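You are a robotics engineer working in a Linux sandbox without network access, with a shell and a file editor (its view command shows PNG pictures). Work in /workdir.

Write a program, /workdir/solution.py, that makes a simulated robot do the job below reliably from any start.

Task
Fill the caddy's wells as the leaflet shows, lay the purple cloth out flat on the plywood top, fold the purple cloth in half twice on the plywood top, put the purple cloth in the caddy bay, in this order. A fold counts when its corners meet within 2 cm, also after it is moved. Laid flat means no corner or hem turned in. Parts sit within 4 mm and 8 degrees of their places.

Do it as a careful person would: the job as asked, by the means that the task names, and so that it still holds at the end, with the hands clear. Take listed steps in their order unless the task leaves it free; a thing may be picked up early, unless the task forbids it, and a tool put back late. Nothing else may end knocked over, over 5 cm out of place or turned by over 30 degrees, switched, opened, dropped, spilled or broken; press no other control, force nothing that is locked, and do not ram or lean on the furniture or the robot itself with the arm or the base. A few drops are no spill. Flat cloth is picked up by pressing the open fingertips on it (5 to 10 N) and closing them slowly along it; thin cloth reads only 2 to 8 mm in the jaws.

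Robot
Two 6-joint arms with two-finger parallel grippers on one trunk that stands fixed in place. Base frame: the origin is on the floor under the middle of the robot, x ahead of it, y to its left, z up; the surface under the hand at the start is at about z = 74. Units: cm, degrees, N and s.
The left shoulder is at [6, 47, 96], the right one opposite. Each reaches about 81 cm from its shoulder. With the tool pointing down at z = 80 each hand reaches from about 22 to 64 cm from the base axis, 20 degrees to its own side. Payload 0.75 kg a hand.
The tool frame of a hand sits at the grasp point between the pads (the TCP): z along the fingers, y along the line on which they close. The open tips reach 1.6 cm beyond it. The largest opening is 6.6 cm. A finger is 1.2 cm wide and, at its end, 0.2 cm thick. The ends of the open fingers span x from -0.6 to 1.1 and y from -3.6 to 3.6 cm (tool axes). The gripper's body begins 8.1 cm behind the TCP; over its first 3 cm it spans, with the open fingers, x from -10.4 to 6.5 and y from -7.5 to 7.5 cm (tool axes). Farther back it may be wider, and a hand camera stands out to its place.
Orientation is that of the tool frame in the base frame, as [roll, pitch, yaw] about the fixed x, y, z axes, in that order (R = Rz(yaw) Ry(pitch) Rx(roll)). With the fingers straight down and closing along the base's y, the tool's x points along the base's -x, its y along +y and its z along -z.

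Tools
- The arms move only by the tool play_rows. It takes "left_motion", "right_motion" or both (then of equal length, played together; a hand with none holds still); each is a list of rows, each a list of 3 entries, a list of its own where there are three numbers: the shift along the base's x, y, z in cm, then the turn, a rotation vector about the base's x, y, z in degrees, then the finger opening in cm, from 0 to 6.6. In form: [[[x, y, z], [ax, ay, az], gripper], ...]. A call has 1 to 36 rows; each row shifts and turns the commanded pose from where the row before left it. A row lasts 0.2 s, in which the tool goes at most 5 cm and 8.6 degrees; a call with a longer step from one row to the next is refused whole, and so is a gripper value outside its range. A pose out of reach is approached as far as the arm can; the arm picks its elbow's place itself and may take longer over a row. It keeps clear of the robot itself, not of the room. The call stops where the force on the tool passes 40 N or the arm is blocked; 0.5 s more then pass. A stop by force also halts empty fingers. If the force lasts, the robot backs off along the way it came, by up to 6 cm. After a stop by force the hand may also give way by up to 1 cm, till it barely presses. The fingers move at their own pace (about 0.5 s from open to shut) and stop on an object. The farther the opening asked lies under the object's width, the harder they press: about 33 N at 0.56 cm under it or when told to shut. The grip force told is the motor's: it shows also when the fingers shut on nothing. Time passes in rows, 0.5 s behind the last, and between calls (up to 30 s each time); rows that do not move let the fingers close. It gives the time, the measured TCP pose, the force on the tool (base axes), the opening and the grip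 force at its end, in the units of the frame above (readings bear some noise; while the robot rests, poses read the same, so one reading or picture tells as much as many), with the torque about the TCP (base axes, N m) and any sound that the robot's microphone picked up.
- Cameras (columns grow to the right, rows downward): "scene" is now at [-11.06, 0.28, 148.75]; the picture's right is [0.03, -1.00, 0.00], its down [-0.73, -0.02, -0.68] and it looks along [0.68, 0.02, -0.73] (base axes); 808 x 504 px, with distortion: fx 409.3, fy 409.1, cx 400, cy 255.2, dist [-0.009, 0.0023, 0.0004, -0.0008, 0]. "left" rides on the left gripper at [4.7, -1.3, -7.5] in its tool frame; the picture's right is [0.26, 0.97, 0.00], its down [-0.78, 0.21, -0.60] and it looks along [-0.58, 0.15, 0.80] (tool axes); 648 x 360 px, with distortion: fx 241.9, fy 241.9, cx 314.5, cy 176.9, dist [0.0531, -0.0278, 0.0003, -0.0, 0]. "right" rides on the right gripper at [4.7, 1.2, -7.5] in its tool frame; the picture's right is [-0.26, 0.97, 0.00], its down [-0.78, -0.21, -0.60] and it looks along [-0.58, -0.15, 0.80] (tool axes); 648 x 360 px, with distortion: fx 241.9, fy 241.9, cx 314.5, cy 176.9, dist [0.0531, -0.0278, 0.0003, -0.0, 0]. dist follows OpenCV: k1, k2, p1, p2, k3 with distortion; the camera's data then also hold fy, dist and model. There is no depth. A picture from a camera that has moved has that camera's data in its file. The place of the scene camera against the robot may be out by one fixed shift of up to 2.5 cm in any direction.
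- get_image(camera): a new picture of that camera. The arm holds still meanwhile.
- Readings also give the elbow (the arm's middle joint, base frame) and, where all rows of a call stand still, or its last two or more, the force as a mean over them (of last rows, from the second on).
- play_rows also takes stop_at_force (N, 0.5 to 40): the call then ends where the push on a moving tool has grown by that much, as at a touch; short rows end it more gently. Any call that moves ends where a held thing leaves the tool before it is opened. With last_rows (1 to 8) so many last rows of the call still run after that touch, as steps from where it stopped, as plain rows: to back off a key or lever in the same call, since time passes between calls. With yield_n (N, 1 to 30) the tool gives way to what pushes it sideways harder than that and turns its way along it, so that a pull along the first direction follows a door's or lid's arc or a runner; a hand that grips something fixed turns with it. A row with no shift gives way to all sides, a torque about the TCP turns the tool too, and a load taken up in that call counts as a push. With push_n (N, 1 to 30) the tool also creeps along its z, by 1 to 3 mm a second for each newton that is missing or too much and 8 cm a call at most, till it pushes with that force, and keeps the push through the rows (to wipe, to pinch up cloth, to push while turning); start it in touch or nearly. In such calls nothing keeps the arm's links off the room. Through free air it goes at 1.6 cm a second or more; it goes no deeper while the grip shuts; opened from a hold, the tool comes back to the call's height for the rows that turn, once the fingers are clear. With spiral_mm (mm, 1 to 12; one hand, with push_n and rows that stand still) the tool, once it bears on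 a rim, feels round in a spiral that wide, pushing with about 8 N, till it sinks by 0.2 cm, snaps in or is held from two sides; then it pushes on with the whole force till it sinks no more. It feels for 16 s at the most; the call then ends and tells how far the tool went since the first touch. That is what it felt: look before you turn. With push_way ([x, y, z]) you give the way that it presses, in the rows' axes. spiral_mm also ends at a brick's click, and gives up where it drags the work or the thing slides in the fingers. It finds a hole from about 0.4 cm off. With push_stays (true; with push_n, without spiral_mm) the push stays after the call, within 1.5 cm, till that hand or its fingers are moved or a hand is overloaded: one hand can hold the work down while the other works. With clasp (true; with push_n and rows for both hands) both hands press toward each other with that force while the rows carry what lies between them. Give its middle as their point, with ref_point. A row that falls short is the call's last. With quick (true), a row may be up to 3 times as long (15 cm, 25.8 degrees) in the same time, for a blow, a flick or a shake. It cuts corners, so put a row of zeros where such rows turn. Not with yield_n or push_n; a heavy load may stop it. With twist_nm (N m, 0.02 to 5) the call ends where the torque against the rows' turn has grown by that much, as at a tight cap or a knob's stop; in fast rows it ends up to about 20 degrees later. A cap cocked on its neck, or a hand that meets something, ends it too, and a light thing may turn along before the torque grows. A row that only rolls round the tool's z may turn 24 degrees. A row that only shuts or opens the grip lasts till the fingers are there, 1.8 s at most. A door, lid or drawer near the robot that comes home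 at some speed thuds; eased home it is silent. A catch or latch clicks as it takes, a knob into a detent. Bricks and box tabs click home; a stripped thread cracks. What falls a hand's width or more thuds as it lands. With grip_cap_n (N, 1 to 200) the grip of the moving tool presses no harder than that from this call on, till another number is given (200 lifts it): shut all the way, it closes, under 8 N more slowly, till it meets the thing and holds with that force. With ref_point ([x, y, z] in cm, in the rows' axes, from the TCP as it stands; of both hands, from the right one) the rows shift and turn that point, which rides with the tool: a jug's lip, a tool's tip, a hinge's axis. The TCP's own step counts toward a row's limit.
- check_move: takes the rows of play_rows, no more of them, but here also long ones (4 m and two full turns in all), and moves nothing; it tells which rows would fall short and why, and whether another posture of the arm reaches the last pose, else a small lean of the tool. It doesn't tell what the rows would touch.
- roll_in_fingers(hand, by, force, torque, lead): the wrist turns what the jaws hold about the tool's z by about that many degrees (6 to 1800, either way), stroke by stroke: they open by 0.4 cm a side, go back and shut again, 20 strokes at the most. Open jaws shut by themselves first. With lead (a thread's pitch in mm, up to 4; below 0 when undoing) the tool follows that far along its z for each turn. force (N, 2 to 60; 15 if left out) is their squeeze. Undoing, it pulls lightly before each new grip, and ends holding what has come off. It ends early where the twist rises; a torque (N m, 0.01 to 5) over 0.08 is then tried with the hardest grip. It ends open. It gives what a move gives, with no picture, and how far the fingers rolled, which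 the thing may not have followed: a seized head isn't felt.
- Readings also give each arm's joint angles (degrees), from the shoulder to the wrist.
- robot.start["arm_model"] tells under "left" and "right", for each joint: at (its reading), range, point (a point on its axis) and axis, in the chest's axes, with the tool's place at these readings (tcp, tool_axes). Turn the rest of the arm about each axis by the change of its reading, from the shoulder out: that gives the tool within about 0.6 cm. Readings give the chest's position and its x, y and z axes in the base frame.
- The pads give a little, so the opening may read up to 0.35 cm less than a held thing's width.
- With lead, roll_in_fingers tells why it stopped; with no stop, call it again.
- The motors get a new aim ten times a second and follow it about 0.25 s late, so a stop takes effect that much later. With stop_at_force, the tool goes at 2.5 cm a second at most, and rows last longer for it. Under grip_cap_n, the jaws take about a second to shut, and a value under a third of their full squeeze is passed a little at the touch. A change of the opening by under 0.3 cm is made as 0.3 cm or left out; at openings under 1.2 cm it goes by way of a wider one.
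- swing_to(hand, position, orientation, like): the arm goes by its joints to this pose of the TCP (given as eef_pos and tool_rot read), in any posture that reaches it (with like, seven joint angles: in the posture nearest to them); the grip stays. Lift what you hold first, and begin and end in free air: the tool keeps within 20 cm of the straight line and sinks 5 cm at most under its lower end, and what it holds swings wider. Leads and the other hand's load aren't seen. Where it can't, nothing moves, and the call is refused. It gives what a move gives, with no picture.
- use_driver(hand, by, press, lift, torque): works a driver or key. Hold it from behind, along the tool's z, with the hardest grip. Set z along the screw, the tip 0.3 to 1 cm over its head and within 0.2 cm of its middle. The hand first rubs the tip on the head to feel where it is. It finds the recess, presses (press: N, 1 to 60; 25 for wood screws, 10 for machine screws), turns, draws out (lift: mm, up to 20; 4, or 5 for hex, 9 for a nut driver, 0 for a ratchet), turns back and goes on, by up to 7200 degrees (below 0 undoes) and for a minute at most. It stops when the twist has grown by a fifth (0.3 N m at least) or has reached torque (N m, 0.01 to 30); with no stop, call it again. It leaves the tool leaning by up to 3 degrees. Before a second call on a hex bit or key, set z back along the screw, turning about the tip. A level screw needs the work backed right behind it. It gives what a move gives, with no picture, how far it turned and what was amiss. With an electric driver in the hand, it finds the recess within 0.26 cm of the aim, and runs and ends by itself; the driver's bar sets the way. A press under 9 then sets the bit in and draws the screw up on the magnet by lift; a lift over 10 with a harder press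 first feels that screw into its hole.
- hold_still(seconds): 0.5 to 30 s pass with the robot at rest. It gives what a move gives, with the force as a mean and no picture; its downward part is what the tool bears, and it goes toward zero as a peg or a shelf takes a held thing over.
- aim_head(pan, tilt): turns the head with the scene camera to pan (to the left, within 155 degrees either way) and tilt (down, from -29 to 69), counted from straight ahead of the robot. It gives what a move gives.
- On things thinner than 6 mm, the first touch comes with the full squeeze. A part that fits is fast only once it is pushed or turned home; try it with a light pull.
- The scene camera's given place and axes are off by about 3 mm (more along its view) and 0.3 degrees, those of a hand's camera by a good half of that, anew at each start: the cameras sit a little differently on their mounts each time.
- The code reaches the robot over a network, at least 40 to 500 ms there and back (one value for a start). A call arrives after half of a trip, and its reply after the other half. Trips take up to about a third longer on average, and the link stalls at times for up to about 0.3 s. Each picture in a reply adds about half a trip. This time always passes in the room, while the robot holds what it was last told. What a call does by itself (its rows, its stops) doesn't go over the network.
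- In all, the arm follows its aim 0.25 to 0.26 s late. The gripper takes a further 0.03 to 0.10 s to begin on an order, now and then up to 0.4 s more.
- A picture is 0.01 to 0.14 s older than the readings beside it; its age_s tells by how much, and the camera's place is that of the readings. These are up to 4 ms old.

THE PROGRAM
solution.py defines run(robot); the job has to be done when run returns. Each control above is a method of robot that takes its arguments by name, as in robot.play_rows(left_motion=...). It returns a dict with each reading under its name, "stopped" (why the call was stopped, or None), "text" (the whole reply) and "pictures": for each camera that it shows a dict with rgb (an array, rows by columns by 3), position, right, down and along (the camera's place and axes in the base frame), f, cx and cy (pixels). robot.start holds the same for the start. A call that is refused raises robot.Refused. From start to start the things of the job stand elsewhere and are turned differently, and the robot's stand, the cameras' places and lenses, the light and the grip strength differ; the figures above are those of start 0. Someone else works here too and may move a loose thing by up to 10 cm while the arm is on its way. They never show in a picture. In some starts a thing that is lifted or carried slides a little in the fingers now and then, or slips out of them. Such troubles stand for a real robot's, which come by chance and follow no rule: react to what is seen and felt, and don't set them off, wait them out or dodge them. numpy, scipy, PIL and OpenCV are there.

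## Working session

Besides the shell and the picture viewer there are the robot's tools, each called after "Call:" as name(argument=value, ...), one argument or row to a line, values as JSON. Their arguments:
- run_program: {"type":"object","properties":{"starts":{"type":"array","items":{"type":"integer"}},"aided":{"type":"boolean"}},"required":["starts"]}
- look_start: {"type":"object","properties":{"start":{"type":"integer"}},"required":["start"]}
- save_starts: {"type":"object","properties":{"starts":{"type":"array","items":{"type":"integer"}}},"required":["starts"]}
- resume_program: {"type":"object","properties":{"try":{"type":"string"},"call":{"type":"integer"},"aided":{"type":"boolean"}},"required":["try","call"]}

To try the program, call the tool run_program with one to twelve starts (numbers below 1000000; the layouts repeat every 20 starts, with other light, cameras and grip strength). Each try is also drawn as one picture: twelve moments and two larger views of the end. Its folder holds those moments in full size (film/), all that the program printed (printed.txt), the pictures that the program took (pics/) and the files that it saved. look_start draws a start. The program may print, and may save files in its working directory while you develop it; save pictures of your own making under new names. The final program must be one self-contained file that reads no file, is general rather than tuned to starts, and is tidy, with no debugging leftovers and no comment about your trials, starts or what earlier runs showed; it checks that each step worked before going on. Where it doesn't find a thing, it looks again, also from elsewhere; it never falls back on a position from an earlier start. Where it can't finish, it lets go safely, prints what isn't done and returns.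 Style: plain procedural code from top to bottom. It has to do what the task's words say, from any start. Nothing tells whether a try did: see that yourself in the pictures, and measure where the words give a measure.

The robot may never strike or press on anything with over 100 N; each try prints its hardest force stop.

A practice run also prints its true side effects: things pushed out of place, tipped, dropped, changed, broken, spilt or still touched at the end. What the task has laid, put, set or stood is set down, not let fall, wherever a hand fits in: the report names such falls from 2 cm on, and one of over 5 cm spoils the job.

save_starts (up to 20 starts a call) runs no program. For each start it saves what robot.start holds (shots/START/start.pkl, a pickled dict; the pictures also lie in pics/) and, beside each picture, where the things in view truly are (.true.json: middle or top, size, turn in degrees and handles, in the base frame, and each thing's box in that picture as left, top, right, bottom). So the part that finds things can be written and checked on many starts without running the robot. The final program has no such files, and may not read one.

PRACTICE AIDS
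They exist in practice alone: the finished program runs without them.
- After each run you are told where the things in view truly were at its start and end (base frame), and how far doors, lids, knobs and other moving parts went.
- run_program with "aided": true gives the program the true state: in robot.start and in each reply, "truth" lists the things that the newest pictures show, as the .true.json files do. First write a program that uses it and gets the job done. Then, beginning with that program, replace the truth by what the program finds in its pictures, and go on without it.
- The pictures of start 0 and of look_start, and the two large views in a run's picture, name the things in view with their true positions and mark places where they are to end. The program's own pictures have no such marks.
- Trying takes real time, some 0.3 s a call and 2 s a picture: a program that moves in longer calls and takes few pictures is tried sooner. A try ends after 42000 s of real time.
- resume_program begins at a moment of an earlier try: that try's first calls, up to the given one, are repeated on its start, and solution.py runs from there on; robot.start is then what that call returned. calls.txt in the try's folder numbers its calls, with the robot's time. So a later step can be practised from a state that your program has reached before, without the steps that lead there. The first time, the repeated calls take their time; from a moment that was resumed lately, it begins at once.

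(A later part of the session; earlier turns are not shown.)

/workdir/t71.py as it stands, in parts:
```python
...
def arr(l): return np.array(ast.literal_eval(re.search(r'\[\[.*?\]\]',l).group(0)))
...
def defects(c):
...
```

```bash
cd /workdir; cat t71.py; python3 t71.py 036 037 2>&1 | cut -c1-260 | head -150
```

```text
# per run: history of corner defects, pinches, cures
import re,ast,glob,sys,numpy as np
def arr(l): return np.array(ast.literal_eval(re.search(r'\[\[.*?\]\]',l).group(0)))
SQ=np.array([[1,1],[-1,1],[-1,-1],[1,-1]])*14.8
def defects(c):
    best=None
    for S in (SQ,SQ[::-1]):
        for drop in range(4):
            k=[i for i in range(4) if i!=drop]
            a=c[k,:2]-c[k,:2].mean(0);b=S[k]-S[k].mean(0)
            z=np.sum((a@[1,1j])*np.conj(b@[1,1j]));z/=abs(z)
            P=((S-S[k].mean(0))@[1,1j])*z+c[k,:2].mean(0)@[1,1j]
            e=np.abs(P-c[:,:2]@[1,1j])
            if best is None or e[k].sum()<best[0]: best=(e[k].sum(),e)
    return best[1]
if __name__=='__main__':
  for d in sorted(sum([glob.glob('runs/%s_start*'%r) for r in sys.argv[1:]],[])):
    try: L=open(d+'/log.txt').read().split('\n')
    except: continue
    c=None;s='';last=''
    for l in L:
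        if ' SEE ' in l and '[[' in l:
            c=arr(l);last=l
        elif ' gathered ' in l and c is not None and l.count('(')==1 and 'FLAPS' not in l:
            g=ast.literal_eval(l[l.index('[('):])[0];dd=np.linalg.norm(c[:,:2]-g[0][:2],axis=1);k=dd.argmin()
            s+=' P%s(%.1f,h%.2f)'%('ABCD'[k],dd[k],g[1])
        elif ' comb ' in l and 'FLAPS' not in l:
            p=ast.literal_eval(re.search(r'\[[^\[]*\]',l[l.index('comb'):]).group(0));k=np.linalg.norm(c[:,:2]-p,axis=1).argmin();s+=' comb%s[%.1f,%.1f]'%('ABCD'[k],defects(c)[k],c[k,2]-74.1)
        elif 'FLAPS over' in l: s+=' edge'+str(defects(c).round(1).tolist())
        elif 'GAPS flat' in l:
            c=arr(l);e=defects(c);s+='\n    FLAT t=%s '%l.split()[1]+' '.join('%s %.1f/%.1f'%('ABCD'[k],e[k],c[k,2]-74.1) for k in range(4))+'\n   '
        elif 'GAPS fold1' in l:
            g=sorted(ast.literal_eval(re.search(r'fold1 (\[.*?\])',l).group(1)));s+=' F1 %s'%g[:2]
        elif 'GAPS end' in l:
            g=ast.literal_eval(re.search(r'end (\[.*?\])',l).group(1));s+=' END %.1f'%max(g)
    print(d[5:],s)
036_start61  PD(5.7,h0.85) PB(3.1,h0.55) PD(5.4,h0.30) PC(2.1,h0.20) PA(3.2,h0.25) edge[0.2, 7.3, 0.1, 0.2]
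    FLAT t=771 A 0.5/0.6 B 2.5/2.2 C 0.4/0.6 D 0.1/0.0
    F1 [0.7, 3.3] END 4.0
036_start62  PD(1.1,h0.37) PB(2.3,h0.24) combD[0.8,1.3] edge[0.1, 0.1, 0.0, 1.0]
    FLAT t=673 A 0.2/0.0 B 0.1/0.0 C 0.0/0.2 D 0.5/1.2
    F1 [0.2, 1.7] END 2.5
036_start64  PD(2.8,h0.26) PB(3.0,h0.26)
    FLAT t=433 A 0.2/0.0 B 0.1/0.0 C 0.0/0.0 D 0.7/0.1
    F1 [0.6, 0.7] END 1.4
036_start66  PD(4.3,h0.99) PB(2.6,h0.26) PA(2.9,h0.26) PB(1.9,h0.20) edge[8.5, 3.6, 2.1, 1.6]
    FLAT t=860 A 0.2/0.2 B 0.1/0.0 C 0.2/0.0 D 0.6/0.0
    F1 [0.5, 0.6] END 1.3
036_start67  END 21.8
036_start72  PD(2.7,h0.31) PB(3.1,h0.20) PB(2.2,h0.75) PD(6.0,h0.88) PB(2.1,h0.19) edge[2.5, 1.1, 0.3, 1.0]
    FLAT t=721 A 0.4/0.0 B 1.6/0.0 C 0.2/0.0 D 0.6/0.2
    F1 [1.1, 3.7] END 2.5
037_start81  PD(3.7,h0.24) PC(6.3,h0.42) PC(5.6,h0.35) PB(6.7,h0.42) PA(3.4,h0.00) PA(3.4,h0.24) PD(4.3,h0.24) PC(2.7,h0.00) PC(2.3,h0.24) PA(3.9,h0.21) PB(4.1,h0.32) PC(1.6,h0.32) END 29.4
037_start82  PD(2.6,h0.35) PB(4.3,h0.20) PC(4.0,h0.23) edge[3.9, 2.7, 3.5, 10.2] combD[4.1,0.9]
    FLAT t=497 A 0.4/0.0 B 0.7/1.5 C 0.3/0.0 D 2.3/1.8
    F1 [3.8, 4.0] END 28.9
037_start83  PD(5.1,h0.44) PA(6.3,h0.30) PD(2.6,h0.29) PC(6.0,h0.00) PC(6.0,h0.23) PB(4.4,h0.85)
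    FLAT t=406 A 0.1/0.0 B 0.5/0.1 C 0.4/0.0 D 1.6/0.2
    F1 [0.6, 1.0] END 30.0
037_start84  PD(4.9,h0.00) PD(5.0,h0.27) PB(4.4,h0.23) PC(3.6,h0.19)
    FLAT t=233 A 0.3/0.0 B 0.3/0.0 C 0.4/0.3 D 0.7/0.1
    F1 [0.7, 0.9] END 29.9
037_start85  PD(4.5,h0.32) PB(6.2,h0.00) PB(6.4,h0.18) PD(4.6,h0.36) edge[0.0, 0.4, 0.4, 15.6]
    FLAT t=376 A 0.3/0.9 B 0.4/0.3 C 0.3/0.0 D 0.9/0.0
    F1 [0.6, 0.8] END 30.1
037_start87  PD(4.9,h0.77) PA(5.9,h0.00) PA(5.9,h0.36) PC(4.9,h0.29)
    FLAT t=329 A 0.4/1.3 B 0.1/0.4 C 0.5/0.0 D 1.0/0.0
    F1 [0.4, 1.5] END 29.6
037_start88  PD(5.0,h0.24) PA(4.3,h0.81) PD(5.1,h0.68) PD(5.1,h0.20) PB(4.8,h0.20) PD(5.0,h0.20) END 37.2
037_start89  PD(5.7,h0.27) PD(6.1,h0.00) PD(5.9,h0.76) PB(2.9,h0.04) PB(2.8,h0.27) PD(6.5,h0.19) PA(2.1,h0.46) PD(5.6,h0.46) PB(6.3,h0.27) END 38.9
037_start91  PD(6.0,h0.19) PD(7.9,h0.80) PB(6.4,h0.32) PC(1.3,h0.86) PD(4.7,h0.77) PA(6.7,h0.22) edge[2.3, 4.8, 2.5, 10.7] END 41.1
037_start92  PD(3.4,h0.18) PB(9.9,h0.22) PD(5.0,h0.26) edge[2.1, 0.3, 2.4, 13.9] edge[0.7, 2.4, 8.1, 1.7] END 41.6
037_start94  PD(4.4,h0.74) PB(4.6,h0.19) PD(4.9,h0.10) PC(4.2,h0.24) PA(4.8,h0.31) edge[0.5, 0.8, 0.3, 3.6]
    FLAT t=431 A 0.2/0.0 B 0.6/0.0 C 0.4/0.1 D 2.8/2.8
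    F1 [0.2, 3.2] END 29.8
037_start96  PD(5.9,h0.25) PB(6.4,h0.28) PD(4.2,h0.22) PA(7.2,h0.67) PC(3.4,h0.64) PC(2.4,h0.28) PA(4.9,h0.22) PB(1.4,h0.34) combC[0.9,1.6] edge[0.3, 0.3, 0.4, 1.0] END 41.3
```

```bash
cd /workdir; cat src/motion.py; ls runs | tail -50
```

```text
# ------------------------------------------------------------------ moving

HANDS = ("left", "right")
PARK = {"left": np.array([28.0, 58.0, 106.0]), "right": np.array([28.0, -62.0, 106.0])}
FULL_OPEN, LONGEST_REACH = 6.6, 59.6
TIP = np.array([0.65, 0.0, 1.55])


def take_readings(job, reply):
    for hand in HANDS:
        pos, rot = reading(reply, hand)
        job[hand].update(read=(pos, rot), q=inverse(hand, pos, rot), opening=reply[hand + "_opening"],
                         force=np.array(reply[hand + "_contact_force"], float))
    job["time"] = reply["t"]


def new_job(robot):
    job = {"robot": robot, "table": 74.0, "light": {}, "loose": {}, "seated": set(), "leaflet": None}
    for hand in HANDS:
        pos, rot = reading(robot.start, hand)
        cam = camera_of(robot.start["pictures"][hand])
        job[hand] = {"grip": FULL_OPEN, "errors": np.zeros(len(ERROR_SPREAD)), "sightings": [],
                     "mount": (rot.T @ (cam["pos"] - pos), cam["axes"] @ rot)}
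    take_readings(job, robot.start)
    for hand in HANDS:
        forget_command(job, hand)
    return job


def tool_pose(job, hand):
    return true_pose(hand, job[hand]["errors"], job[hand]["q"])


def aimed_pose(job, hand):
    return true_pose(hand, job[hand]["errors"], inverse(hand, *job[hand]["aim"]))


def joints_at(job, hand, pos, rot):
    return joints_for(hand, job[hand]["errors"], np.asarray(pos, float), rot)


def joint_lead(q, slack):
    """How far beyond q the joints must be told to go, against their load and their friction; slack is the way each last turned."""
    dip, roll, bend = np.radians([q[1] + q[2] - 90, q[3], q[4]])
    on_elbow = 1.2 * np.cos(dip) + 0.23 * (np.cos(dip) * np.cos(bend) - np.sin(dip) * np.sin(bend) * np.cos(roll))
    on_shoulder = 0.68 * math.sin(math.radians(q[1] + ELBOW_OFFSET)) + on_elbow / 3
    return slack * [0.12, 0.12 + 0.72 * abs(on_shoulder), 0.32, 0.1, 0.15, 0.15] - [0, 1.3 * on_shoulder, 0.39 * on_elbow, 0, 0, 0]


def forget_command(job, hand):
    """Take the arm to be told to stay where it is, as it is after a stop."""
    arm, slack = job[hand], np.array([0.0, 1, 1, 0, 0, 0])
    arm.update(aim=arm["read"], slack=slack, lead=joint_lead(arm["q"], slack))


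def led_rows(arm, hand, rows, moving):
    """The rows to send so that the arm follows the given ones, each with the arm's state after it.

    A move gets one more row in front, which takes up the joints' friction."""
    aims = [arm["aim"]]
    for shift, turn, _ in rows:
        aims.append((aims[-1][0] + shift, rot_vec(turn) @ aims[-1][1]))
    joints = np.array([inverse(hand, *aim) for aim in aims])
    steps = [(k + 1, joints[k + 1] - joints[k], row[2]) for k, row in enumerate(rows)]
    slack, lead = arm["slack"], arm["lead"]
    command = forward(hand, joints[0] + lead)
    sent = []
    for k, turning, grip in [(0, *steps[0][1:])] * moving + steps:
        slack = np.clip(slack + turning / 0.05, -1, 1)
        lacking = (joint_lead(joints[k], slack) - lead) * moving
        for share in (1.0, 0.6, 0.3, 0.0):
            pos, rot = forward(hand, joints[k] + lead + share * lacking)
            shift, turn = pos - command[0], vec_rot(rot @ command[1].T)
            excess = max(np.linalg.norm(shift) / 4.97, np.linalg.norm(turn) / 8.55, 1.0)
            if excess == 1.0:
                break
        lead, command = lead + share * lacking, (pos, rot)
        sent.append(([(shift / excess).round(4).tolist(), (turn / excess).round(4).tolist(), float(grip)],
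                     {"aim": aims[k], "slack": slack, "lead": lead, "grip": grip}))
    return sent


def play_together(job, motions, **options):
    """Play rows on one or both hands and keep track of where they are aimed. Gives why it stopped early, or None."""
    moving = any(np.any(shift) or np.any(turn) for rows in motions.values() for shift, turn, _ in rows)
    sent = {hand: led_rows(job[hand], hand, rows, moving) for hand, rows in motions.items()}
    for first in range(0, len(next(iter(sent.values()))), 36):
        chunks = {hand: steps[first:first + 36] for hand, steps in sent.items()}
        reply = job["robot"].play_rows(**options, **{hand + "_motion": [row for row, _ in steps] for hand, steps in chunks.items()})
        take_readings(job, reply)
        job["text"] = reply["text"]  # DEV
        stopped = reply["stopped"] or ("out of reach" if "out of reach" in reply["text"] else None)
        for hand, steps in chunks.items():
            arm = job[hand]
            arm.update(steps[-1][1])
            if "push_n" in options:
                arm["aim"] = (at_height(arm["aim"][0], arm["read"][0][2]), arm["aim"][1])
            if stopped or np.linalg.norm(arm["aim"][0] - arm["read"][0]) > 6.0:
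                if not stopped: note("ASTRAY", hand, arm["aim"][0], arm["read"][0])  # DEV
                forget_command(job, hand)
        if stopped:
            note("STOPPED", list(motions), stopped[:90], [(tool_pose(job, h)[0].round(1), job[h]["force"]) for h in motions])
            return stopped
    return None


def play(job, hand, rows, **options):
    return play_together(job, {hand: rows}, **options)


def still_rows(grip, count):
    return [(np.zeros(3), np.zeros(3), grip)] * count


def leg_poses(hand, start_q, goal_q, count):
    """Poses along a straight line of the TCP, the tool turning as the joints would, kept within the arm's reach."""
    start, goal = forward(hand, start_q)[0], forward(hand, goal_q)[0]
    poses = []
    for share in np.arange(1, count + 1) / count:
        rot = forward(hand, start_q + (goal_q - start_q) * share)[1]
        pos = start + (goal - start) * share
        wrist = pos - rot[:, 2] * HAND_LENGTH - SHOULDER[hand]
        poses.append((pos - unit(wrist) * max(0.0, np.linalg.norm(wrist) - LONGEST_REACH), rot))
    return poses


def leg_rows(hand, aim, goal_q, count, grip):
    poses = [aim] + leg_poses(hand, inverse(hand, *aim), goal_q, count)
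    return [(b[0] - a[0], vec_rot(b[1] @ a[1].T), grip) for a, b in zip(poses, poses[1:])], poses[-1]


def move_together(job, paths, grips=None, step=4.0, turn=7.5, rest=0, **options):
    """Take one or both tools through lists of true poses, leg by leg, with at most step cm and turn degrees a row."""
    grips = {hand: job[hand]["grip"] for hand in paths} | (grips or {})
    aims = {hand: job[hand]["aim"] for hand in paths}
    motions = {hand: [] for hand in paths}
    for goals in zip(*paths.values()):
        joints = {hand: joints_at(job, hand, *goal) for hand, goal in zip(paths, goals)}
        count = 1
        while True:
            legs = {hand: leg_rows(hand, aims[hand], joints[hand], count, grips[hand]) for hand in paths}
            excess = max(max(np.linalg.norm(shift) / step, np.linalg.norm(swing) / turn)
                         for rows, _ in legs.values() for shift, swing, _ in rows)
            if excess <= 1.0 or count > 200:
                break
            count = max(count + 1, int(count * excess))
        for hand, (rows, aim) in legs.items():
            motions[hand] += rows
            aims[hand] = aim
    return play_together(job, {hand: rows + still_rows(grips[hand], rest) for hand, rows in motions.items()}, **options)


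def move(job, hand, poses, grip=None, **options):
    return move_together(job, {hand: poses}, None if grip is None else {hand: grip}, **options)


def set_grip(job, hand, grip, rows=2, **options):
    return play(job, hand, still_rows(grip, rows), **options)


def resync(job, hands, gain=1.0):
    """Count further moves from where the resting hands have got to, which takes out their lag."""
    for hand in hands:
        (pos, rot), (read_pos, read_rot) = job[hand]["aim"], job[hand]["read"]
        job[hand]["aim"] = (pos + gain * (read_pos - pos), rot_vec(gain * vec_rot(read_rot @ rot.T)) @ rot)


def arrive(job, poses, tolerance, tries=3, **options):
    """Bring the hands to these poses, correcting until they are within tolerance of them in the level."""
    for _ in range(tries):
        stopped = move_together(job, {hand: [pose] for hand, pose in poses.items()}, rest=2, **options)
        miss = max(np.linalg.norm((tool_pose(job, hand)[0] - pose[0])[:2]) for hand, pose in poses.items())
        note("arrive", [(tool_pose(job, hand)[0] - pose[0]).round(2).tolist() for hand, pose in poses.items()])
        resync(job, poses, 0.8)
        if miss < tolerance or stopped:
            break
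    return miss


def raised(pose, height):
    return pose[0] + height * UP, pose[1]


def backed(pose, distance):
    return pose[0] - distance * pose[1][:, 2], pose[1]


def run_up(job, hand, pose, onward):
    """A pose short of this one, from which every joint arrives turning the way that it will go on."""
    q = joints_at(job, hand, *pose)
    way = joints_at(job, hand, *onward) - q
    return true_pose(hand, job[hand]["errors"], q - np.where(way > -0.05, 1, -1) * np.maximum(np.abs(way), 0.4))


def withdraw(job, hand, poses, step=2.5):
    """Take the hand out into free air, and make sure that it has got there."""
    move(job, hand, poses, step=step, rest=2)
    short = np.linalg.norm(aimed_pose(job, hand)[0] - tool_pose(job, hand)[0])
    note("withdrawn", tool_pose(job, hand)[0] - aimed_pose(job, hand)[0])
    resync(job, [hand])
    if short > 0.6:
        move(job, hand, poses[-1:], rest=1)


def joint_path(job, hand, start, goal):
    """Poses from start to goal along which every joint turns evenly."""
    first, last = joints_at(job, hand, *start), joints_at(job, hand, *goal)
    probes = [forward(hand, first + (last - first) * share) for share in np.linspace(0, 1, 9)]
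    count = max(max(np.linalg.norm(b[0] - a[0]) / 4.2, np.linalg.norm(vec_rot(b[1] @ a[1].T)) / 7.6)
                for a, b in zip(probes, probes[1:])) * 8
    shares = np.linspace(0, 1, int(count) + 2)[1:]
    return [true_pose(hand, job[hand]["errors"], first + (last - first) * share) for share in shares]


def path_clearance(job, poses, points, without=None):
    placed = np.array([pos + points @ rot.T for pos, rot in poses])
    return np.minimum(clearance(job, placed, without), ground_clearance(job, placed)).min(1)


def path_margin(job, poses, points, without):
    """By how much a path keeps its distance from things: 2 cm, or less near its ends if they lie nearer."""
    poses = poses[:1] + [pose for a, b in zip(poses, poses[1:]) for pose in (((a[0] + b[0]) / 2, a[1]), b)]
    room = path_clearance(job, poses, points, without)
    places = np.array([pos for pos, _ in poses])
    wanted = [room[end] + 0.15 * np.linalg.norm(places - places[end], axis=1) for end in (0, -1)]
    return np.min(room + 0.15 - np.minimum(np.minimum(*wanted), 2.0))


def cross_to(job, hand, goal, grip=None, load=None, rest=0):
    """Take the hand to goal through free air, round or over what is in the way; load is a held part and its pose."""
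    points = hand_points(job[hand]["opening"] if load else FULL_OPEN)
    if load:
        points = np.vstack([points] + [load[1] + piece_corners(piece) @ load[2].T for piece in PARTS[load[0]]])
    start = aimed_pose(job, hand)
    halfway = true_pose(hand, job[hand]["errors"], (joints_at(job, hand, *start) + joints_at(job, hand, *goal)) / 2)
    best = (-np.inf,)
    for back, up, ends in ((0, 0, 0), (0, 2, 0), (0, 3, 2), (5, 3, 0), (4, 8, 4), (10, 4, 0), (10, 10, 7), (16, 8, 3)):
        middle = (np.maximum(halfway[0] + [-back, 0, up], [24, -np.inf, 0]), halfway[1])
        stops = [start] + [raised(start, ends)] * (ends > 0) + [middle] * (up > 0) + [raised(goal, ends)] * (ends > 0) + [goal]
        poses = [pose for a, b in zip(stops, stops[1:]) for pose in joint_path(job, hand, a, b)]
        margin = path_margin(job, [start] + poses, points, load and load[0]) - 0.01 * (back + up + ends)
        best = max(best, (margin, poses), key=lambda choice: choice[0])
        if margin > -0.05:
            break
    if up: note("cross", hand, back, up, best[0])  # DEV
    return move(job, hand, best[1], grip, step=4.8, turn=8.3, rest=rest)


def park(job, hand):
    pose = aimed_pose(job, hand)
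    if pose[0][2] < job["table"] + 12:
        move(job, hand, [backed(pose, 3), raised(backed(pose, 6), job["table"] + 8 - pose[0][2])])
    cross_to(job, hand, (PARK[hand], tool_rot(0)))


def hand_look(job, hand):
    """A new picture from the hand's camera, placed by what is known of the arm's errors."""
    arm = job[hand]
    cam = camera_of(job["robot"].get_image(camera=hand)["pictures"][hand])
    rot = cam["axes"].T @ arm["mount"][1]
    pos = cam["pos"] - rot @ arm["mount"][0]
    arm.update(read=(pos, rot), q=inverse(hand, pos, rot))
    cam.update(hidden=finger_mask(cam, pos, rot, arm["opening"]), q=arm["q"], hand=hand, light=job["light"].get(hand))
    return placed_camera(job, cam)


def placed_camera(job, cam):
    arm = job[cam["hand"]]
    pos, axes = true_camera(cam["hand"], arm["errors"], cam["q"], arm["mount"])
    return dict(cam, pos=pos, axes=axes)


def scene_look(job):
    cam = camera_of(job["robot"].get_image(camera="scene")["pictures"]["scene"])
    return dict(moved(cam, job["scene_error"]), light=job["light"].get("scene"))


def viewing_pose(job, hand, target, distance, rot):
    """The tool pose at which the hand's camera sees target clear of the fingers."""
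    eye = job[hand]["mount"][0]
    return np.asarray(target, float) - rot @ (unit([-0.3, -0.08 * eye[1], 0.95]) * distance + eye), rot
030_start1
030_start10
030_start12
030_start15
030_start16
030_start17
030_start2
030_start4
030_start6
030_start7
030_start8
031_start41
031_start42
031_start43
031_start45
031_start47
031_start49
031_start51
031_start53
031_start54
031_start56
031_start58
031_start59
032_start49
033_start49
034_start49
035_start61
035_start62
035_start64
035_start66
035_start67
035_start72
036_start61
036_start62
036_start64
036_start66
036_start67
036_start72
037_start81
037_start82
037_start83
037_start84
037_start85
037_start87
037_start88
037_start89
037_start91
037_start92
037_start94
037_start96
```

```bash
cd /workdir; cat > t75.py <<'EOF'
import re,ast,glob,sys,numpy as np
from t71 import arr,defects
for d in sys.argv[1:]:
    L=open('runs/'+d+'/log.txt').read().split('\n');print('==',d);act=''
    for l in L:
        if ' SEE ' in l and '[[' in l:
            c=arr(l);sh=float(l.split('SEE')[1].split()[0])
            e=defects(c)
            print(l.split(']')[0]+']','%-14s'%act,'%.2f'%sh,' '.join('%s %4.1f/%3.1f'%('ABCD'[k],e[k],c[k,2]-74.1) for k in range(4)),'top',l.split('top')[1].split()[0], 'open',l.split('open')[1].split()[0]);act=''
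        elif ' gathered ' in l and 'FLAPS' not in l: act+='P'
        elif ' slid ' in l: act+='s'
        elif ' shoved ' in l and 'GAPS' not in l: act+='E'
        elif ' comb ' in l and 'FLAPS' not in l: act+='C'
        elif 'GAPS flat' in l: break
EOF
python3 t75.py 037_start94 037_start82 036_start62 036_start61 037_start87 037_start85 | cut -c1-130
```

```text
== 037_start94
[38 64 160]                0.25 A 31.9/0.0 B 11.5/0.0 C  8.2/0.0 D  7.4/0.3 top 78.3 open 0.26
[47 90 325] P              0.42 A 10.1/0.0 B 11.9/0.0 C 29.8/0.1 D  2.9/0.1 top 76.9 open 0.41
[56 114 503] P              0.41 A  9.5/0.4 B  7.4/0.0 C 30.8/0.0 D  5.0/1.4 top 78.2 open 0.42
[65 135 606] P              0.44 A 33.3/0.0 B  9.3/0.0 C  9.7/0.4 D  6.0/0.1 top 77.9 open 0.44
[71 151 686] s              0.50 A 30.0/0.0 B  9.7/-2.8 C  4.7/0.0 D  5.8/0.1 top 77.2 open 0.49
[77 166 761] s              0.57 A 24.4/0.0 B  6.9/0.0 C  3.0/0.0 D  3.9/0.0 top 78.3 open 0.56
[83 182 836] s              0.59 A 23.4/0.0 B  6.1/0.0 C  1.9/0.0 D  4.2/0.1 top 77.8 open 0.59
[89 197 904] s              0.62 A 18.3/0.2 B  5.9/0.0 C  1.7/0.0 D  4.3/0.0 top 77.6 open 0.62
[95 212 979] s              0.61 A  7.2/0.0 B 20.1/-8.7 C  6.8/0.0 D  1.7/0.2 top 76.9 open 0.57
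[104 241 1196] P              0.33 A  4.5/1.0 B  8.2/0.0 C  5.6/0.0 D 31.5/0.4 top 78.6 open 0.33
[113 263 1339] P              0.42 A  4.2/1.3 B  9.1/0.6 C  5.0/0.0 D 29.9/0.0 top 77.9 open 0.4
[119 279 1426] s              0.70 A  1.8/0.0 B  8.7/0.0 C 16.6/-15.9 D  6.9/2.9 top 77.0 open 0.67
[125 294 1506] s              0.90 A  1.2/0.0 B 13.0/0.0 C  1.3/0.0 D  2.5/2.9 top 77.0 open 0.91
[131 310 1590] s              0.90 A  1.3/0.0 B 13.1/0.0 C  1.0/0.0 D  2.3/3.0 top 77.1 open 0.91
[137 323 1657] s              0.97 A  0.5/0.0 B  0.7/0.0 C  0.8/-2.2 D  3.4/3.0 top 77.1 open 0.97
[143 338 1737] s              0.95 A  0.6/0.0 B  0.8/0.0 C  0.3/0.0 D  3.7/2.9 top 77.0 open 0.97
[149 350 1787] s              0.96 A  0.4/0.0 B  0.6/0.0 C  0.3/0.0 D  3.5/2.9 top 77.0 open 0.97
[155 363 1845] s              0.96 A  0.4/0.0 B  1.0/0.0 C  0.5/0.0 D  3.7/2.9 top 77.0 open 0.97
[161 374 1894] s              0.97 A  0.5/0.0 B  0.8/0.0 C  0.3/0.1 D  3.6/2.9 top 77.0 open 0.97
[175 402 2036] Es             0.98 A  0.3/0.0 B  0.5/0.0 C  0.3/0.1 D  2.6/2.8 top 76.9 open 0.98
[181 416 2087] s              0.99 A  0.3/0.0 B  0.4/0.0 C  0.1/-0.1 D  2.3/2.7 top 76.8 open 0.99
[187 431 2132] s              0.97 A  0.2/0.0 B  0.6/0.0 C  0.4/0.1 D  2.8/2.8 top 76.9 open 0.97
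== 037_start82
[38 70 170]                0.21 A  9.3/0.0 B 13.2/0.0 C 26.9/3.3 D 10.4/0.0 top 79.8 open 0.23
[47 97 334] P              0.39 A 28.9/0.0 B  5.0/0.1 C  9.2/0.2 D  8.3/0.0 top 78.2 open 0.39
[56 124 516] P              0.46 A 11.3/0.2 B  3.3/0.1 C 26.3/0.0 D 10.0/1.2 top 78.2 open 0.46
[65 149 686] P              0.54 A 25.1/0.0 B  9.0/0.3 C 12.1/0.0 D  4.6/0.8 top 76.7 open 0.55
[71 166 768] s              0.69 A 17.6/0.0 B  6.6/0.2 C  2.0/0.0 D  5.0/1.0 top 78.5 open 0.65
[77 182 846] s              0.72 A 13.8/0.0 B  7.1/0.0 C  1.2/0.0 D  7.0/0.9 top 78.6 open 0.71
[83 197 917] s              0.75 A 13.3/0.0 B  7.2/0.0 C  1.0/0.0 D  6.1/1.0 top 76.6 open 0.73
[89 213 991] s              0.85 A  3.7/0.2 B  3.2/0.1 C  2.4/0.0 D  7.5/1.0 top 76.7 open 0.85
[95 226 1055] s              0.87 A  2.3/0.2 B  2.8/0.1 C  2.7/0.0 D  7.7/0.9 top 76.5 open 0.85
[101 240 1112] s              0.87 A  2.6/0.2 B  2.5/0.1 C  2.3/0.0 D  7.7/0.9 top 76.6 open 0.86
[107 253 1175] s              0.83 A  3.9/0.4 B  2.7/0.0 C  3.5/0.0 D 10.2/0.9 top 76.5 open 0.82
[121 281 1360] Es             0.92 A  2.6/0.0 B  0.6/2.0 C  2.1/0.0 D  6.1/0.9 top 76.1 open 0.93
[127 296 1437] s              0.91 A  1.5/0.0 B  2.0/1.9 C  0.5/0.0 D  4.2/0.9 top 76.1 open 0.93
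[133 310 1504] s              0.95 A  0.5/0.0 B  0.9/1.8 C  0.4/0.0 D  4.5/0.9 top 75.9 open 0.97
[139 325 1564] s              0.95 A  0.5/0.0 B  0.9/1.8 C  0.3/0.0 D  4.7/0.9 top 75.9 open 0.96
[145 340 1639] s              0.95 A  0.5/0.4 B  0.9/1.1 C  0.4/0.0 D  4.4/0.9 top 75.4 open 0.97
[151 354 1705] s              0.95 A  0.5/0.3 B  0.8/1.4 C  0.3/0.0 D  4.5/0.9 top 75.5 open 0.96
[157 366 1765] s              0.91 A  1.0/0.0 B  1.5/1.1 C  0.5/0.0 D  4.7/0.9 top 76.0 open 0.93
[163 383 1829] s              0.93 A  0.8/0.1 B  1.3/1.1 C  0.6/0.0 D  4.3/0.9 top 75.7 open 0.95
[169 397 1899] s              0.95 A  0.5/0.0 B  0.9/1.5 C  0.4/0.0 D  4.6/0.9 top 75.6 open 0.97
[171 399 1905]                0.95 A  0.5/0.0 B  0.9/1.5 C  0.4/0.0 D  4.6/0.9 top 75.6 open 0.97
[177 413 1968] s              0.96 A  0.5/0.1 B  0.8/1.1 C  0.4/0.0 D  4.0/0.9 top 75.2 open 0.97
[183 428 2022] s              0.97 A  0.5/0.0 B  0.7/1.7 C  0.3/0.0 D  4.1/0.9 top 75.8 open 0.98
[195 446 2093] C              0.97 A  0.4/0.0 B  0.7/1.7 C  0.3/0.0 D  2.4/1.8 top 75.9 open 0.98
[201 458 2145] s              0.98 A  0.3/0.0 B  0.6/1.5 C  0.3/0.0 D  2.1/1.8 top 75.9 open 0.99
[207 472 2196] s              0.97 A  0.5/0.0 B  0.8/1.3 C  0.3/0.0 D  2.4/1.8 top 75.9 open 0.98
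[213 484 2235] s              0.98 A  0.3/0.0 B  0.6/1.5 C  0.3/0.0 D  2.2/1.8 top 75.9 open 0.97
[219 497 2279] s              0.97 A  0.4/0.0 B  0.7/1.5 C  0.3/0.0 D  2.3/1.8 top 75.9 open 0.98
== 036_start62
[218 404 1056]                0.21 A  9.3/0.0 B 13.2/0.0 C 26.9/3.3 D 10.4/0.0 top 79.8 open 0.23
[227 431 1176] P              0.54 A 26.3/0.0 B  7.6/0.0 C 12.8/0.0 D  7.7/0.4 top 77.9 open 0.54
[236 455 1309] P              0.60 A 26.8/0.0 B  5.5/0.0 C  9.2/0.0 D  4.4/1.3 top 77.7 open 0.61
[242 472 1429] s              0.68 A 21.5/0.0 B  3.4/1.2 C  1.9/0.3 D  2.2/1.3 top 76.8 open 0.66
[248 489 1552] s              0.96 A  0.1/0.0 B  0.1/0.0 C  0.0/0.2 D  1.2/1.3 top 75.4 open 0.99
[254 504 1599] s              0.96 A  0.0/0.0 B  0.1/0.0 C  0.1/0.3 D  1.6/1.3 top 75.4 open 0.99
[260 519 1645] s              0.98 A  0.0/0.0 B  0.1/0.0 C  0.1/0.2 D  0.8/1.3 top 75.4 open 1.0
[272 538 1700] C              0.97 A  0.0/0.0 B  0.1/0.0 C  0.1/0.2 D  1.0/1.1 top 75.2 open 0.99
[278 553 1745] s              0.97 A  0.1/0.0 B  0.1/0.0 C  0.1/0.2 D  0.7/1.1 top 75.2 open 1.0
[284 568 1789] s              0.98 A  0.1/0.0 B  0.1/0.0 C  0.1/0.2 D  0.7/1.1 top 75.2 open 1.0
[290 584 1840] s              0.96 A  0.4/0.0 B  0.4/0.0 C  0.1/0.2 D  1.2/1.1 top 75.2 open 0.98
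[296 598 1884] s              0.98 A  0.1/0.0 B  0.1/0.0 C  0.0/0.2 D  1.0/1.3 top 75.4 open 1.0
[310 629 2024] Es             0.99 A  0.1/0.0 B  0.1/0.0 C  0.1/0.2 D  0.6/1.2 top 75.3 open 1.0
[316 645 2074] s              0.98 A  0.1/0.0 B  0.2/0.0 C  0.1/0.2 D  0.6/1.2 top 75.3 open 1.0
[322 658 2115] s              0.99 A  0.1/0.0 B  0.1/0.0 C  0.1/0.2 D  0.6/1.2 top 75.3 open 1.0
[328 673 2163] s              0.98 A  0.2/0.0 B  0.1/0.0 C  0.0/0.2 D  0.5/1.2 top 75.3 open 1.0
== 036_start61
[182 294 745]                0.20 A 33.4/0.0 B 13.4/0.0 C  8.4/4.1 D  8.8/0.2 top 80.2 open 0.21
[191 316 872] P              0.40 A 31.4/1.6 B  6.2/0.0 C  6.5/0.0 D 11.2/0.3 top 77.6 open 0.37
[200 339 996] P              0.34 A 25.4/0.0 B  5.8/0.0 C  3.8/0.0 D  9.1/0.0 top 77.5 open 0.35
[209 366 1122] P              0.49 A  6.1/0.1 B 10.0/0.0 C 30.3/0.0 D  5.6/0.5 top 78.1 open 0.48
[215 383 1180] s              0.72 A  5.9/0.0 B  7.7/0.7 C 13.3/0.0 D  3.9/0.3 top 76.4 open 0.74
[221 399 1237] s              0.72 A  5.7/0.0 B  7.6/0.7 C 13.2/0.0 D  3.8/0.4 top 76.2 open 0.75
[227 416 1376] s              0.72 A  8.8/0.0 B  5.4/-2.0 C  3.6/0.0 D 11.7/0.4 top 76.3 open 0.73
[233 431 1482] s              0.72 A  5.7/0.0 B  7.6/0.7 C 13.3/0.0 D  3.9/0.4 top 76.2 open 0.75
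[239 448 1566] s              0.73 A  5.8/0.0 B  7.6/-1.3 C 13.2/0.0 D  4.1/0.4 top 76.2 open 0.74
[248 471 1651] P              0.48 A  2.5/0.0 B  3.8/1.6 C  2.9/0.9 D 33.7/0.0 top 77.5 open 0.5
[254 487 1706] s              0.51 A  1.4/0.0 B  2.6/1.6 C  3.1/0.5 D 31.4/0.0 top 76.7 open 0.52
[260 502 1757] s              0.66 A  1.8/0.0 B  0.5/1.6 C  1.8/0.5 D 25.8/0.0 top 77.1 open 0.68
[266 517 1813] s              0.66 A  1.7/0.0 B  0.3/1.6 C  1.5/0.5 D 25.7/0.0 top 76.8 open 0.68
[272 532 1859] s              0.68 A  1.6/0.0 B  0.4/1.6 C  1.5/0.5 D 24.3/0.0 top 76.8 open 0.71
[278 548 1913] s              0.62 A  3.9/0.0 B  2.8/1.6 C  1.5/0.6 D 22.5/0.0 top 76.5 open 0.63
[284 564 1971] s              0.69 A  1.5/0.0 B  0.3/1.6 C  1.4/0.5 D 23.5/0.0 top 76.8 open 0.72
[293 586 2071] P              0.41 A  2.2/1.2 B  3.7/0.0 C  2.5/0.0 D 30.0/0.0 top 77.8 open 0.45
[299 603 2138] s              0.37 A  3.0/0.1 B  6.9/0.7 C  4.5/0.0 D 24.1/0.0 top 78.1 open 0.39
[305 619 2196] s              0.90 A  0.5/0.6 B  7.8/0.0 C  0.8/1.0 D  1.0/0.1 top 75.5 open 0.91
[311 635 2267] s              0.95 A  0.3/0.6 B  6.4/0.0 C  0.1/0.6 D  0.1/0.0 top 75.6 open 0.95
[317 650 2330] s              0.94 A  0.3/0.6 B  6.2/0.0 C  0.2/0.6 D  0.2/0.0 top 75.5 open 0.95
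[323 667 2379] s              0.94 A  0.3/0.6 B  6.3/0.0 C  0.1/0.6 D  0.2/0.0 top 75.5 open 0.95
[329 681 2430] s              0.93 A  0.4/0.6 B  6.4/0.0 C  0.3/0.6 D  0.1/0.0 top 75.3 open 0.95
[335 696 2469] s              0.93 A  0.2/0.6 B  7.3/0.0 C  0.1/0.6 D  0.2/0.0 top 75.3 open 0.95
[349 724 2626] Es             0.96 A  0.5/0.6 B  2.2/2.2 C  0.4/0.6 D  0.2/0.0 top 76.3 open 0.98
[355 741 2689] s              0.96 A  0.3/0.4 B  2.0/2.2 C  0.5/0.5 D  0.4/0.0 top 76.3 open 0.98
[361 755 2749] s              0.96 A  0.3/0.6 B  2.2/2.2 C  0.5/0.7 D  0.3/0.0 top 76.3 open 0.97
[367 771 2804] s              0.96 A  0.5/0.6 B  2.5/2.2 C  0.4/0.6 D  0.1/0.0 top 76.3 open 0.97
== 037_start87
[38 72 173]                0.20 A 32.1/0.0 B 13.0/0.0 C  9.2/3.6 D  9.2/0.0 top 80.9 open 0.2
[47 94 297] P              0.41 A 31.5/0.0 B  7.3/0.0 C  7.4/0.0 D  5.4/0.0 top 78.9 open 0.39
[59 131 574] PP             0.48 A 29.9/0.0 B  3.0/1.1 C 11.7/1.0 D  9.5/0.1 top 77.8 open 0.48
[68 158 753] P              0.49 A 30.8/0.0 B  5.9/0.1 C  9.3/0.0 D  5.1/0.0 top 77.1 open 0.48
[74 175 826] s              0.51 A  8.1/0.0 B  6.1/0.1 C 33.2/0.0 D  3.3/0.0 top 76.7 open 0.53
[80 191 893] s              0.74 A 11.5/0.0 B  5.4/0.4 C  3.2/0.0 D  2.3/0.0 top 76.7 open 0.72
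[86 206 962] s              0.80 A 10.3/0.0 B  2.1/0.3 C  0.6/0.0 D  2.7/0.0 top 76.9 open 0.78
[92 222 1037] s              0.82 A 10.0/0.0 B  2.3/0.4 C  0.3/0.0 D  2.4/0.0 top 77.1 open 0.81
[98 236 1106] s              0.93 A  7.0/0.0 B  0.6/0.3 C  0.1/0.0 D  0.7/0.0 top 76.4 open 0.95
[104 248 1165] s              0.94 A  6.5/0.0 B  0.8/0.4 C  0.0/0.0 D  0.8/0.0 top 76.0 open 0.95
[110 263 1231] s              0.95 A  1.0/1.4 B  0.7/0.3 C  0.1/0.0 D  0.7/0.0 top 75.6 open 0.97
[116 275 1293] s              0.96 A  0.4/1.2 B  0.2/0.4 C  0.5/0.0 D  1.0/0.0 top 75.5 open 0.99
[122 290 1362] s              0.97 A  1.0/1.3 B  0.5/0.3 C  0.0/0.0 D  0.5/0.0 top 75.6 open 0.99
[128 302 1419] s              0.97 A  1.1/1.3 B  0.4/0.3 C  0.0/0.0 D  0.5/0.0 top 75.5 open 0.99
[134 317 1478] s              0.92 A  1.1/1.4 B  0.6/0.3 C  0.1/0.0 D  0.6/0.0 top 75.6 open 0.98
[140 329 1534] s              0.89 A  0.4/1.3 B  0.1/0.4 C  0.5/0.0 D  1.0/0.0 top 75.5 open 0.99
== 037_start85
[36 67 162]                0.20 A 32.6/0.0 B 14.4/0.0 C  8.7/3.4 D  9.3/0.0 top 78.9 open 0.21
[45 98 503] P              0.41 A 22.4/1.7 B  5.8/0.3 C 11.0/0.0 D  7.5/0.0 top 78.8 open 0.4
[57 129 712] PP             0.36 A 27.5/3.5 B  7.5/0.0 C  9.2/0.0 D 10.4/0.0 top 78.5 open 0.35
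[66 156 898] P              0.33 A 10.4/0.6 B 13.6/0.1 C 30.2/0.0 D  7.8/0.0 top 77.9 open 0.32
[72 171 991] s              0.39 A 29.2/0.1 B  5.0/0.2 C 10.4/0.0 D 14.2/0.3 top 77.1 open 0.41
[78 186 1070] s              0.62 A  4.5/0.7 B  4.7/0.3 C  0.6/0.0 D 20.6/0.4 top 77.4 open 0.62
[84 200 1145] s              0.57 A  9.5/0.6 B  5.0/0.3 C  8.3/-9.2 D 15.5/0.3 top 76.3 open 0.6
[90 218 1238] s              0.68 A  6.7/0.7 B  6.1/0.3 C  1.2/0.0 D 17.7/0.0 top 76.7 open 0.69
[96 233 1327] s              0.87 A  0.2/0.6 B  0.4/0.3 C  0.4/-1.0 D 16.5/0.0 top 75.4 open 0.89
[102 247 1399] s              0.88 A  0.1/0.4 B  0.6/0.3 C  0.6/-0.6 D 16.5/0.0 top 75.4 open 0.9
[108 262 1478] s              0.90 A  0.0/0.2 B  0.5/0.3 C  0.5/0.0 D 15.4/0.0 top 75.6 open 0.91
[114 277 1565] s              0.90 A  0.1/0.6 B  0.4/0.3 C  0.4/0.0 D 15.3/0.1 top 75.1 open 0.91
[120 293 1637] s              0.91 A  0.0/0.2 B  0.3/0.3 C  0.3/0.0 D 15.2/0.1 top 75.1 open 0.93
[126 307 1720] s              0.89 A  0.0/0.2 B  0.4/0.3 C  0.4/0.0 D 15.6/0.1 top 75.4 open 0.91
[140 336 1901] Es             0.96 A  0.2/0.2 B  0.2/0.3 C  0.6/0.0 D  0.4/0.0 top 74.9 open 0.99
[146 352 1965] s              0.95 A  0.1/0.3 B  0.4/0.3 C  0.6/0.0 D  0.4/0.0 top 74.8 open 0.98
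[152 364 2013] s              0.97 A  0.8/0.4 B  0.4/0.3 C  0.2/0.0 D  0.2/0.0 top 74.8 open 0.98
[158 376 2055] s              0.95 A  0.3/0.9 B  0.4/0.3 C  0.3/0.0 D  0.9/0.0 top 75.1 open 0.96
```

```bash
cd /workdir; python3 t71.py 026 030 031 2>&1 | cut -c1-230 | head -150
```

```text
026_start0  PD(2.3,h0.26) PA(6.0,h0.29) PA(2.4,h0.26)
    FLAT t=284 A 0.2/0.5 B 2.6/0.0 C 0.1/0.2 D 0.0/0.1
    F1 [1.7, 2.2] PC(18.7,h3.52) PC(18.0,h0.83) edge[0.2, 2.6, 0.1, 0.0] PD(11.1,h0.88)
026_start1  PD(5.1,h0.84) PB(2.4,h0.88) PD(2.5,h0.21) PA(2.5,h0.28) PB(8.3,h0.84) PA(1.4,h0.28)
026_start11  PD(2.6,h0.28) PB(1.5,h0.78) PC(8.9,h0.23) PB(0.4,h0.00) PB(0.2,h0.42) PD(5.2,h0.82) PB(0.8,h0.80) PC(2.6,h0.23)
026_start13  PD(2.2,h0.22)
    FLAT t=156 A 0.1/0.0 B 0.9/0.1 C 0.1/0.0 D 0.1/0.2
    F1 [1.1, 2.4] PB(14.0,h3.49) PB(14.2,h0.78) edge[0.1, 0.9, 0.1, 0.1] PC(10.9,h0.71)
026_start14  PD(2.2,h0.81) PC(2.9,h0.26) PD(3.0,h0.26)
    FLAT t=297 A 0.2/0.7 B 0.4/0.0 C 0.2/0.7 D 1.3/0.9
    F1 [0.6, 2.5] PB(16.2,h2.55) PB(15.8,h0.85) edge[0.2, 0.4, 0.2, 1.3] PD(13.3,h0.00)
026_start18  PD(3.1,h0.24)
    FLAT t=134 A 0.2/0.0 B 0.7/0.8 C 0.1/0.4 D 0.1/0.0
    F1 [0.9, 1.0] PB(17.5,h3.41) PB(17.7,h0.68) edge[0.2, 0.7, 0.1, 0.1] PC(10.2,h0.20)
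026_start19  PD(2.1,h0.75) PA(7.5,h0.29) PD(2.7,h0.29) PB(1.0,h0.83) PB(4.2,h0.19) PD(2.9,h0.22)
026_start2  PD(0.9,h0.20) PB(3.0,h0.24) PA(11.4,h0.84) PD(1.9,h0.24) PB(13.7,h0.72) PC(3.3,h0.24)
026_start3  PD(1.1,h0.78) PB(3.0,h0.23)
    FLAT t=213 A 0.1/0.0 B 0.2/0.0 C 0.1/0.0 D 1.3/0.0
    F1 [1.4, 2.1] PB(19.9,h2.54) PC(19.4,h1.01) edge[0.1, 0.2, 0.1, 1.3] PA(13.6,h0.31)
026_start5  PD(3.0,h0.80) PB(3.9,h0.86) PC(2.4,h0.28)
    FLAT t=196 A 0.3/0.0 B 2.1/0.9 C 0.7/0.7 D 0.9/0.0
    F1 [2.2, 2.3] PC(16.9,h3.42) PC(16.4,h0.80) edge[0.3, 2.1, 0.7, 0.9] PA(14.5,h0.82)
026_start7  PD(3.5,h0.28) PB(1.8,h0.87) PD(10.6,h0.22) PB(1.6,h0.59) PD(10.9,h0.71) PB(1.5,h0.81) PD(2.8,h0.25)
026_start9  PD(2.7,h0.70) PB(3.5,h0.87) PD(2.6,h0.39) PB(10.6,h0.22) PD(3.1,h0.39)
030_start0  PD(2.2,h0.16)
    FLAT t=128 A 0.2/0.0 B 0.3/0.0 C 0.1/0.0 D 1.0/0.1
    F1 [1.5, 2.3]
030_start1  PD(5.2,h0.80) PB(2.9,h0.17) PD(1.9,h0.70) PC(2.8,h0.28) edge[0.2, 7.9, 0.5, 0.4]
    FLAT t=442 A 0.3/0.0 B 1.8/2.1 C 0.5/0.8 D 0.2/0.0
    F1 [2.7, 8.3]
030_start10  PD(2.3,h0.23)
    FLAT t=285 A 0.1/0.1 B 0.3/0.2 C 0.1/0.1 D 0.1/0.0
    F1 [0.4, 0.6]
030_start12  PD(2.8,h0.94) PB(7.4,h0.84) PD(1.7,h0.17)
    FLAT t=195 A 0.2/0.0 B 0.3/0.0 C 0.2/0.0 D 1.0/0.0
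    F1 [1.2, 4.1]
030_start15  PD(1.5,h0.89) PB(2.4,h0.26)
    FLAT t=178 A 0.0/0.0 B 0.0/0.0 C 0.1/0.0 D 0.9/0.5
    F1 [1.0, 2.1]
030_start16  PD(4.5,h0.20) PC(2.7,h0.35) edge[0.0, 12.8, 0.8, 0.8]
    FLAT t=356 A 0.3/0.0 B 0.1/0.0 C 0.2/0.7 D 0.3/0.0
    F1 [2.4, 7.8]
030_start17  PD(3.8,h0.78) PB(2.6,h0.22) PD(2.9,h0.22)
    FLAT t=195 A 0.2/0.5 B 0.2/0.0 C 0.1/0.1 D 0.6/0.0
    F1 [0.4, 0.6]
030_start2  PD(0.7,h0.36) PB(2.6,h0.24) edge[6.5, 1.9, 1.0, 2.8] edge[0.1, 0.1, 0.2, 3.4] edge[0.2, 0.1, 0.1, 3.1] edge[0.2, 0.1, 0.1, 3.0] edge[0.1, 0.1, 0.1, 2.6] edge[0.1, 0.1, 0.1, 2.7]
030_start4  PD(2.8,h0.24) PB(3.2,h0.33) PD(2.9,h0.24)
    FLAT t=345 A 0.1/0.0 B 0.2/0.0 C 0.1/0.0 D 0.6/0.3
    F1 [4.2, 5.2]
030_start6  PD(4.4,h0.32) PB(2.2,h0.23)
    FLAT t=175 A 0.1/0.0 B 0.9/1.5 C 0.2/0.0 D 0.3/0.0
    F1 [0.4, 0.9]
030_start7  PD(3.6,h0.28) PB(3.1,h0.87) PC(2.5,h0.87) PB(0.1,h0.81) PD(5.4,h0.25) PA(7.1,h0.28) PD(6.3,h0.37) PB(2.1,h0.90) PA(3.0,h0.28) PD(3.0,h0.28)
030_start8  PD(3.2,h0.83) PB(2.4,h0.22)
    FLAT t=204 A 0.2/0.0 B 0.1/0.1 C 0.1/0.0 D 0.3/0.0
    F1 [1.6, 4.5]
031_start41  PD(5.5,h0.63) PB(2.8,h0.24)
    FLAT t=150 A 0.5/0.0 B 0.2/0.0 C 0.2/0.0 D 0.1/0.2
    F1 [24.9, 27.8]
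    FLAT t=298 A 0.2/0.0 B 0.1/0.0 C 1.1/0.0 D 0.1/0.2
    F1 [22.8, 28.4]
    FLAT t=390 A 0.1/0.0 B 0.1/0.0 C 1.1/0.0 D 0.1/0.2
    F1 [23.7, 24.1]
    FLAT t=510 A 0.0/0.0 B 0.2/0.0 C 1.1/0.0 D 0.2/0.3
    F1 [24.2, 24.4]
    FLAT t=618 A 0.1/0.0 B 0.5/0.0 C 0.7/0.0 D 0.3/0.2
    F1 [24.6, 25.2] END 39.4
031_start42  PD(0.7,h0.56) PB(2.8,h0.33) PD(1.3,h0.33) edge[1.8, 7.3, 4.6, 3.4] edge[0.2, 2.2, 0.1, 0.3] END 41.9
031_start43  PD(1.4,h0.84) PB(3.0,h0.84) PD(5.6,h0.22) PC(2.4,h0.25) edge[2.4, 4.7, 2.3, 15.7] edge[0.1, 7.8, 0.4, 0.6] END 41.5
031_start45  PD(2.9,h0.86) PA(2.8,h0.28) PD(5.7,h0.38) PC(2.7,h0.24) edge[1.4, 3.4, 2.0, 12.2] edge[0.1, 6.1, 0.3, 0.2]
    FLAT t=519 A 0.2/0.2 B 0.2/0.0 C 0.1/0.5 D 0.6/0.0
    F1 [1.5, 1.7] combB[0.2,0.0] END 2.9
031_start47  PD(3.6,h0.26) PB(5.1,h0.42) PD(1.8,h0.22)
    FLAT t=186 A 0.1/0.0 B 0.7/0.4 C 0.2/0.0 D 0.3/0.1
    F1 [24.8, 25.4] combD[1.3,0.0]
    FLAT t=358 A 0.1/0.1 B 0.8/0.4 C 0.1/0.0 D 0.1/0.0
    F1 [1.2, 1.3] combA[0.1,0.1] PD(12.8,h0.57) PD(9.4,h0.78) PB(9.2,h1.29) PD(6.9,h0.82) PC(8.7,h0.86) PC(3.7,h0.52) PC(7.5,h0.82) PC(4.8,h0.67) END 6.6
031_start49  PD(2.5,h0.18)
    FLAT t=171 A 0.1/0.0 B 0.6/0.0 C 0.2/0.4 D 0.3/0.3
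    F1 [2.0, 2.5] PA(3.0,h0.77)
    FLAT t=299 A 0.2/0.8 B 0.2/0.0 C 0.1/0.4 D 0.4/0.1
    F1 [2.1, 2.9] PA(2.3,h0.22)
    FLAT t=527 A 0.1/0.3 B 0.3/0.0 C 0.1/0.0 D 0.0/0.4
    F1 [2.0, 2.0] combB[0.3,0.0] END 3.8
031_start51  PD(2.8,h0.27) PB(0.5,h0.70) edge[0.1, 5.7, 0.1, 0.2]
    FLAT t=309 A 0.1/0.0 B 0.5/0.0 C 0.1/0.0 D 0.1/0.0
    F1 [0.4, 0.9] combB[0.5,0.0] PA(12.5,h0.83) PD(6.6,h0.67) PC(4.7,h0.78) PD(5.8,h0.72) PC(5.9,h0.78) PC(3.0,h0.45) PD(6.9,h0.34) PC(5.0,h0.83) END 19.3
031_start53  PD(2.4,h0.24)
    FLAT t=261 A 0.3/0.4 B 0.1/0.1 C 0.0/0.0 D 0.2/0.0
    F1 [0.6, 1.1] combB[0.1,0.1] END 1.5
031_start54  PD(2.9,h0.27) PB(2.4,h0.00) PB(3.1,h0.82) PC(3.7,h0.75) PA(3.2,h0.24) combB[3.1,1.6] edge[0.3, 4.1, 0.3, 0.4] combB[3.0,1.7] END 41.1
031_start56  PD(4.4,h0.32) PA(1.0,h0.25) PD(2.9,h0.36) PC(2.0,h1.10) PB(3.8,h0.00) PB(3.3,h0.00) PB(2.5,h0.27) PA(3.2,h0.27)
    FLAT t=342 A 0.6/0.7 B 0.2/0.9 C 0.8/0.6 D 1.2/0.0
    F1 [1.0, 1.3] combD[1.2,0.0] END 2.8
031_start58  PD(2.8,h0.23) PB(3.2,h0.76) PD(2.8,h0.23)
    FLAT t=197 A 0.2/0.0 B 0.8/0.8 C 0.2/0.0 D 0.4/0.1
    F1 [1.8, 1.8] combA[0.2,0.0] END 3.7
031_start59  PD(1.5,h0.31) PB(3.4,h0.39) PD(2.7,h0.27)
    FLAT t=300 A 0.1/0.0 B 0.7/0.1 C 0.1/0.0 D 0.1/0.2
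    F1 [2.2, 2.5] PB(2.7,h0.23) edge[0.2, 8.4, 0.1, 0.1]
    FLAT t=523 A 0.4/0.6 B 1.1/1.0 C 0.7/0.0 D 0.3/0.0
    F1 [0.7, 3.4] combA[0.4,0.6] END 3.7
```

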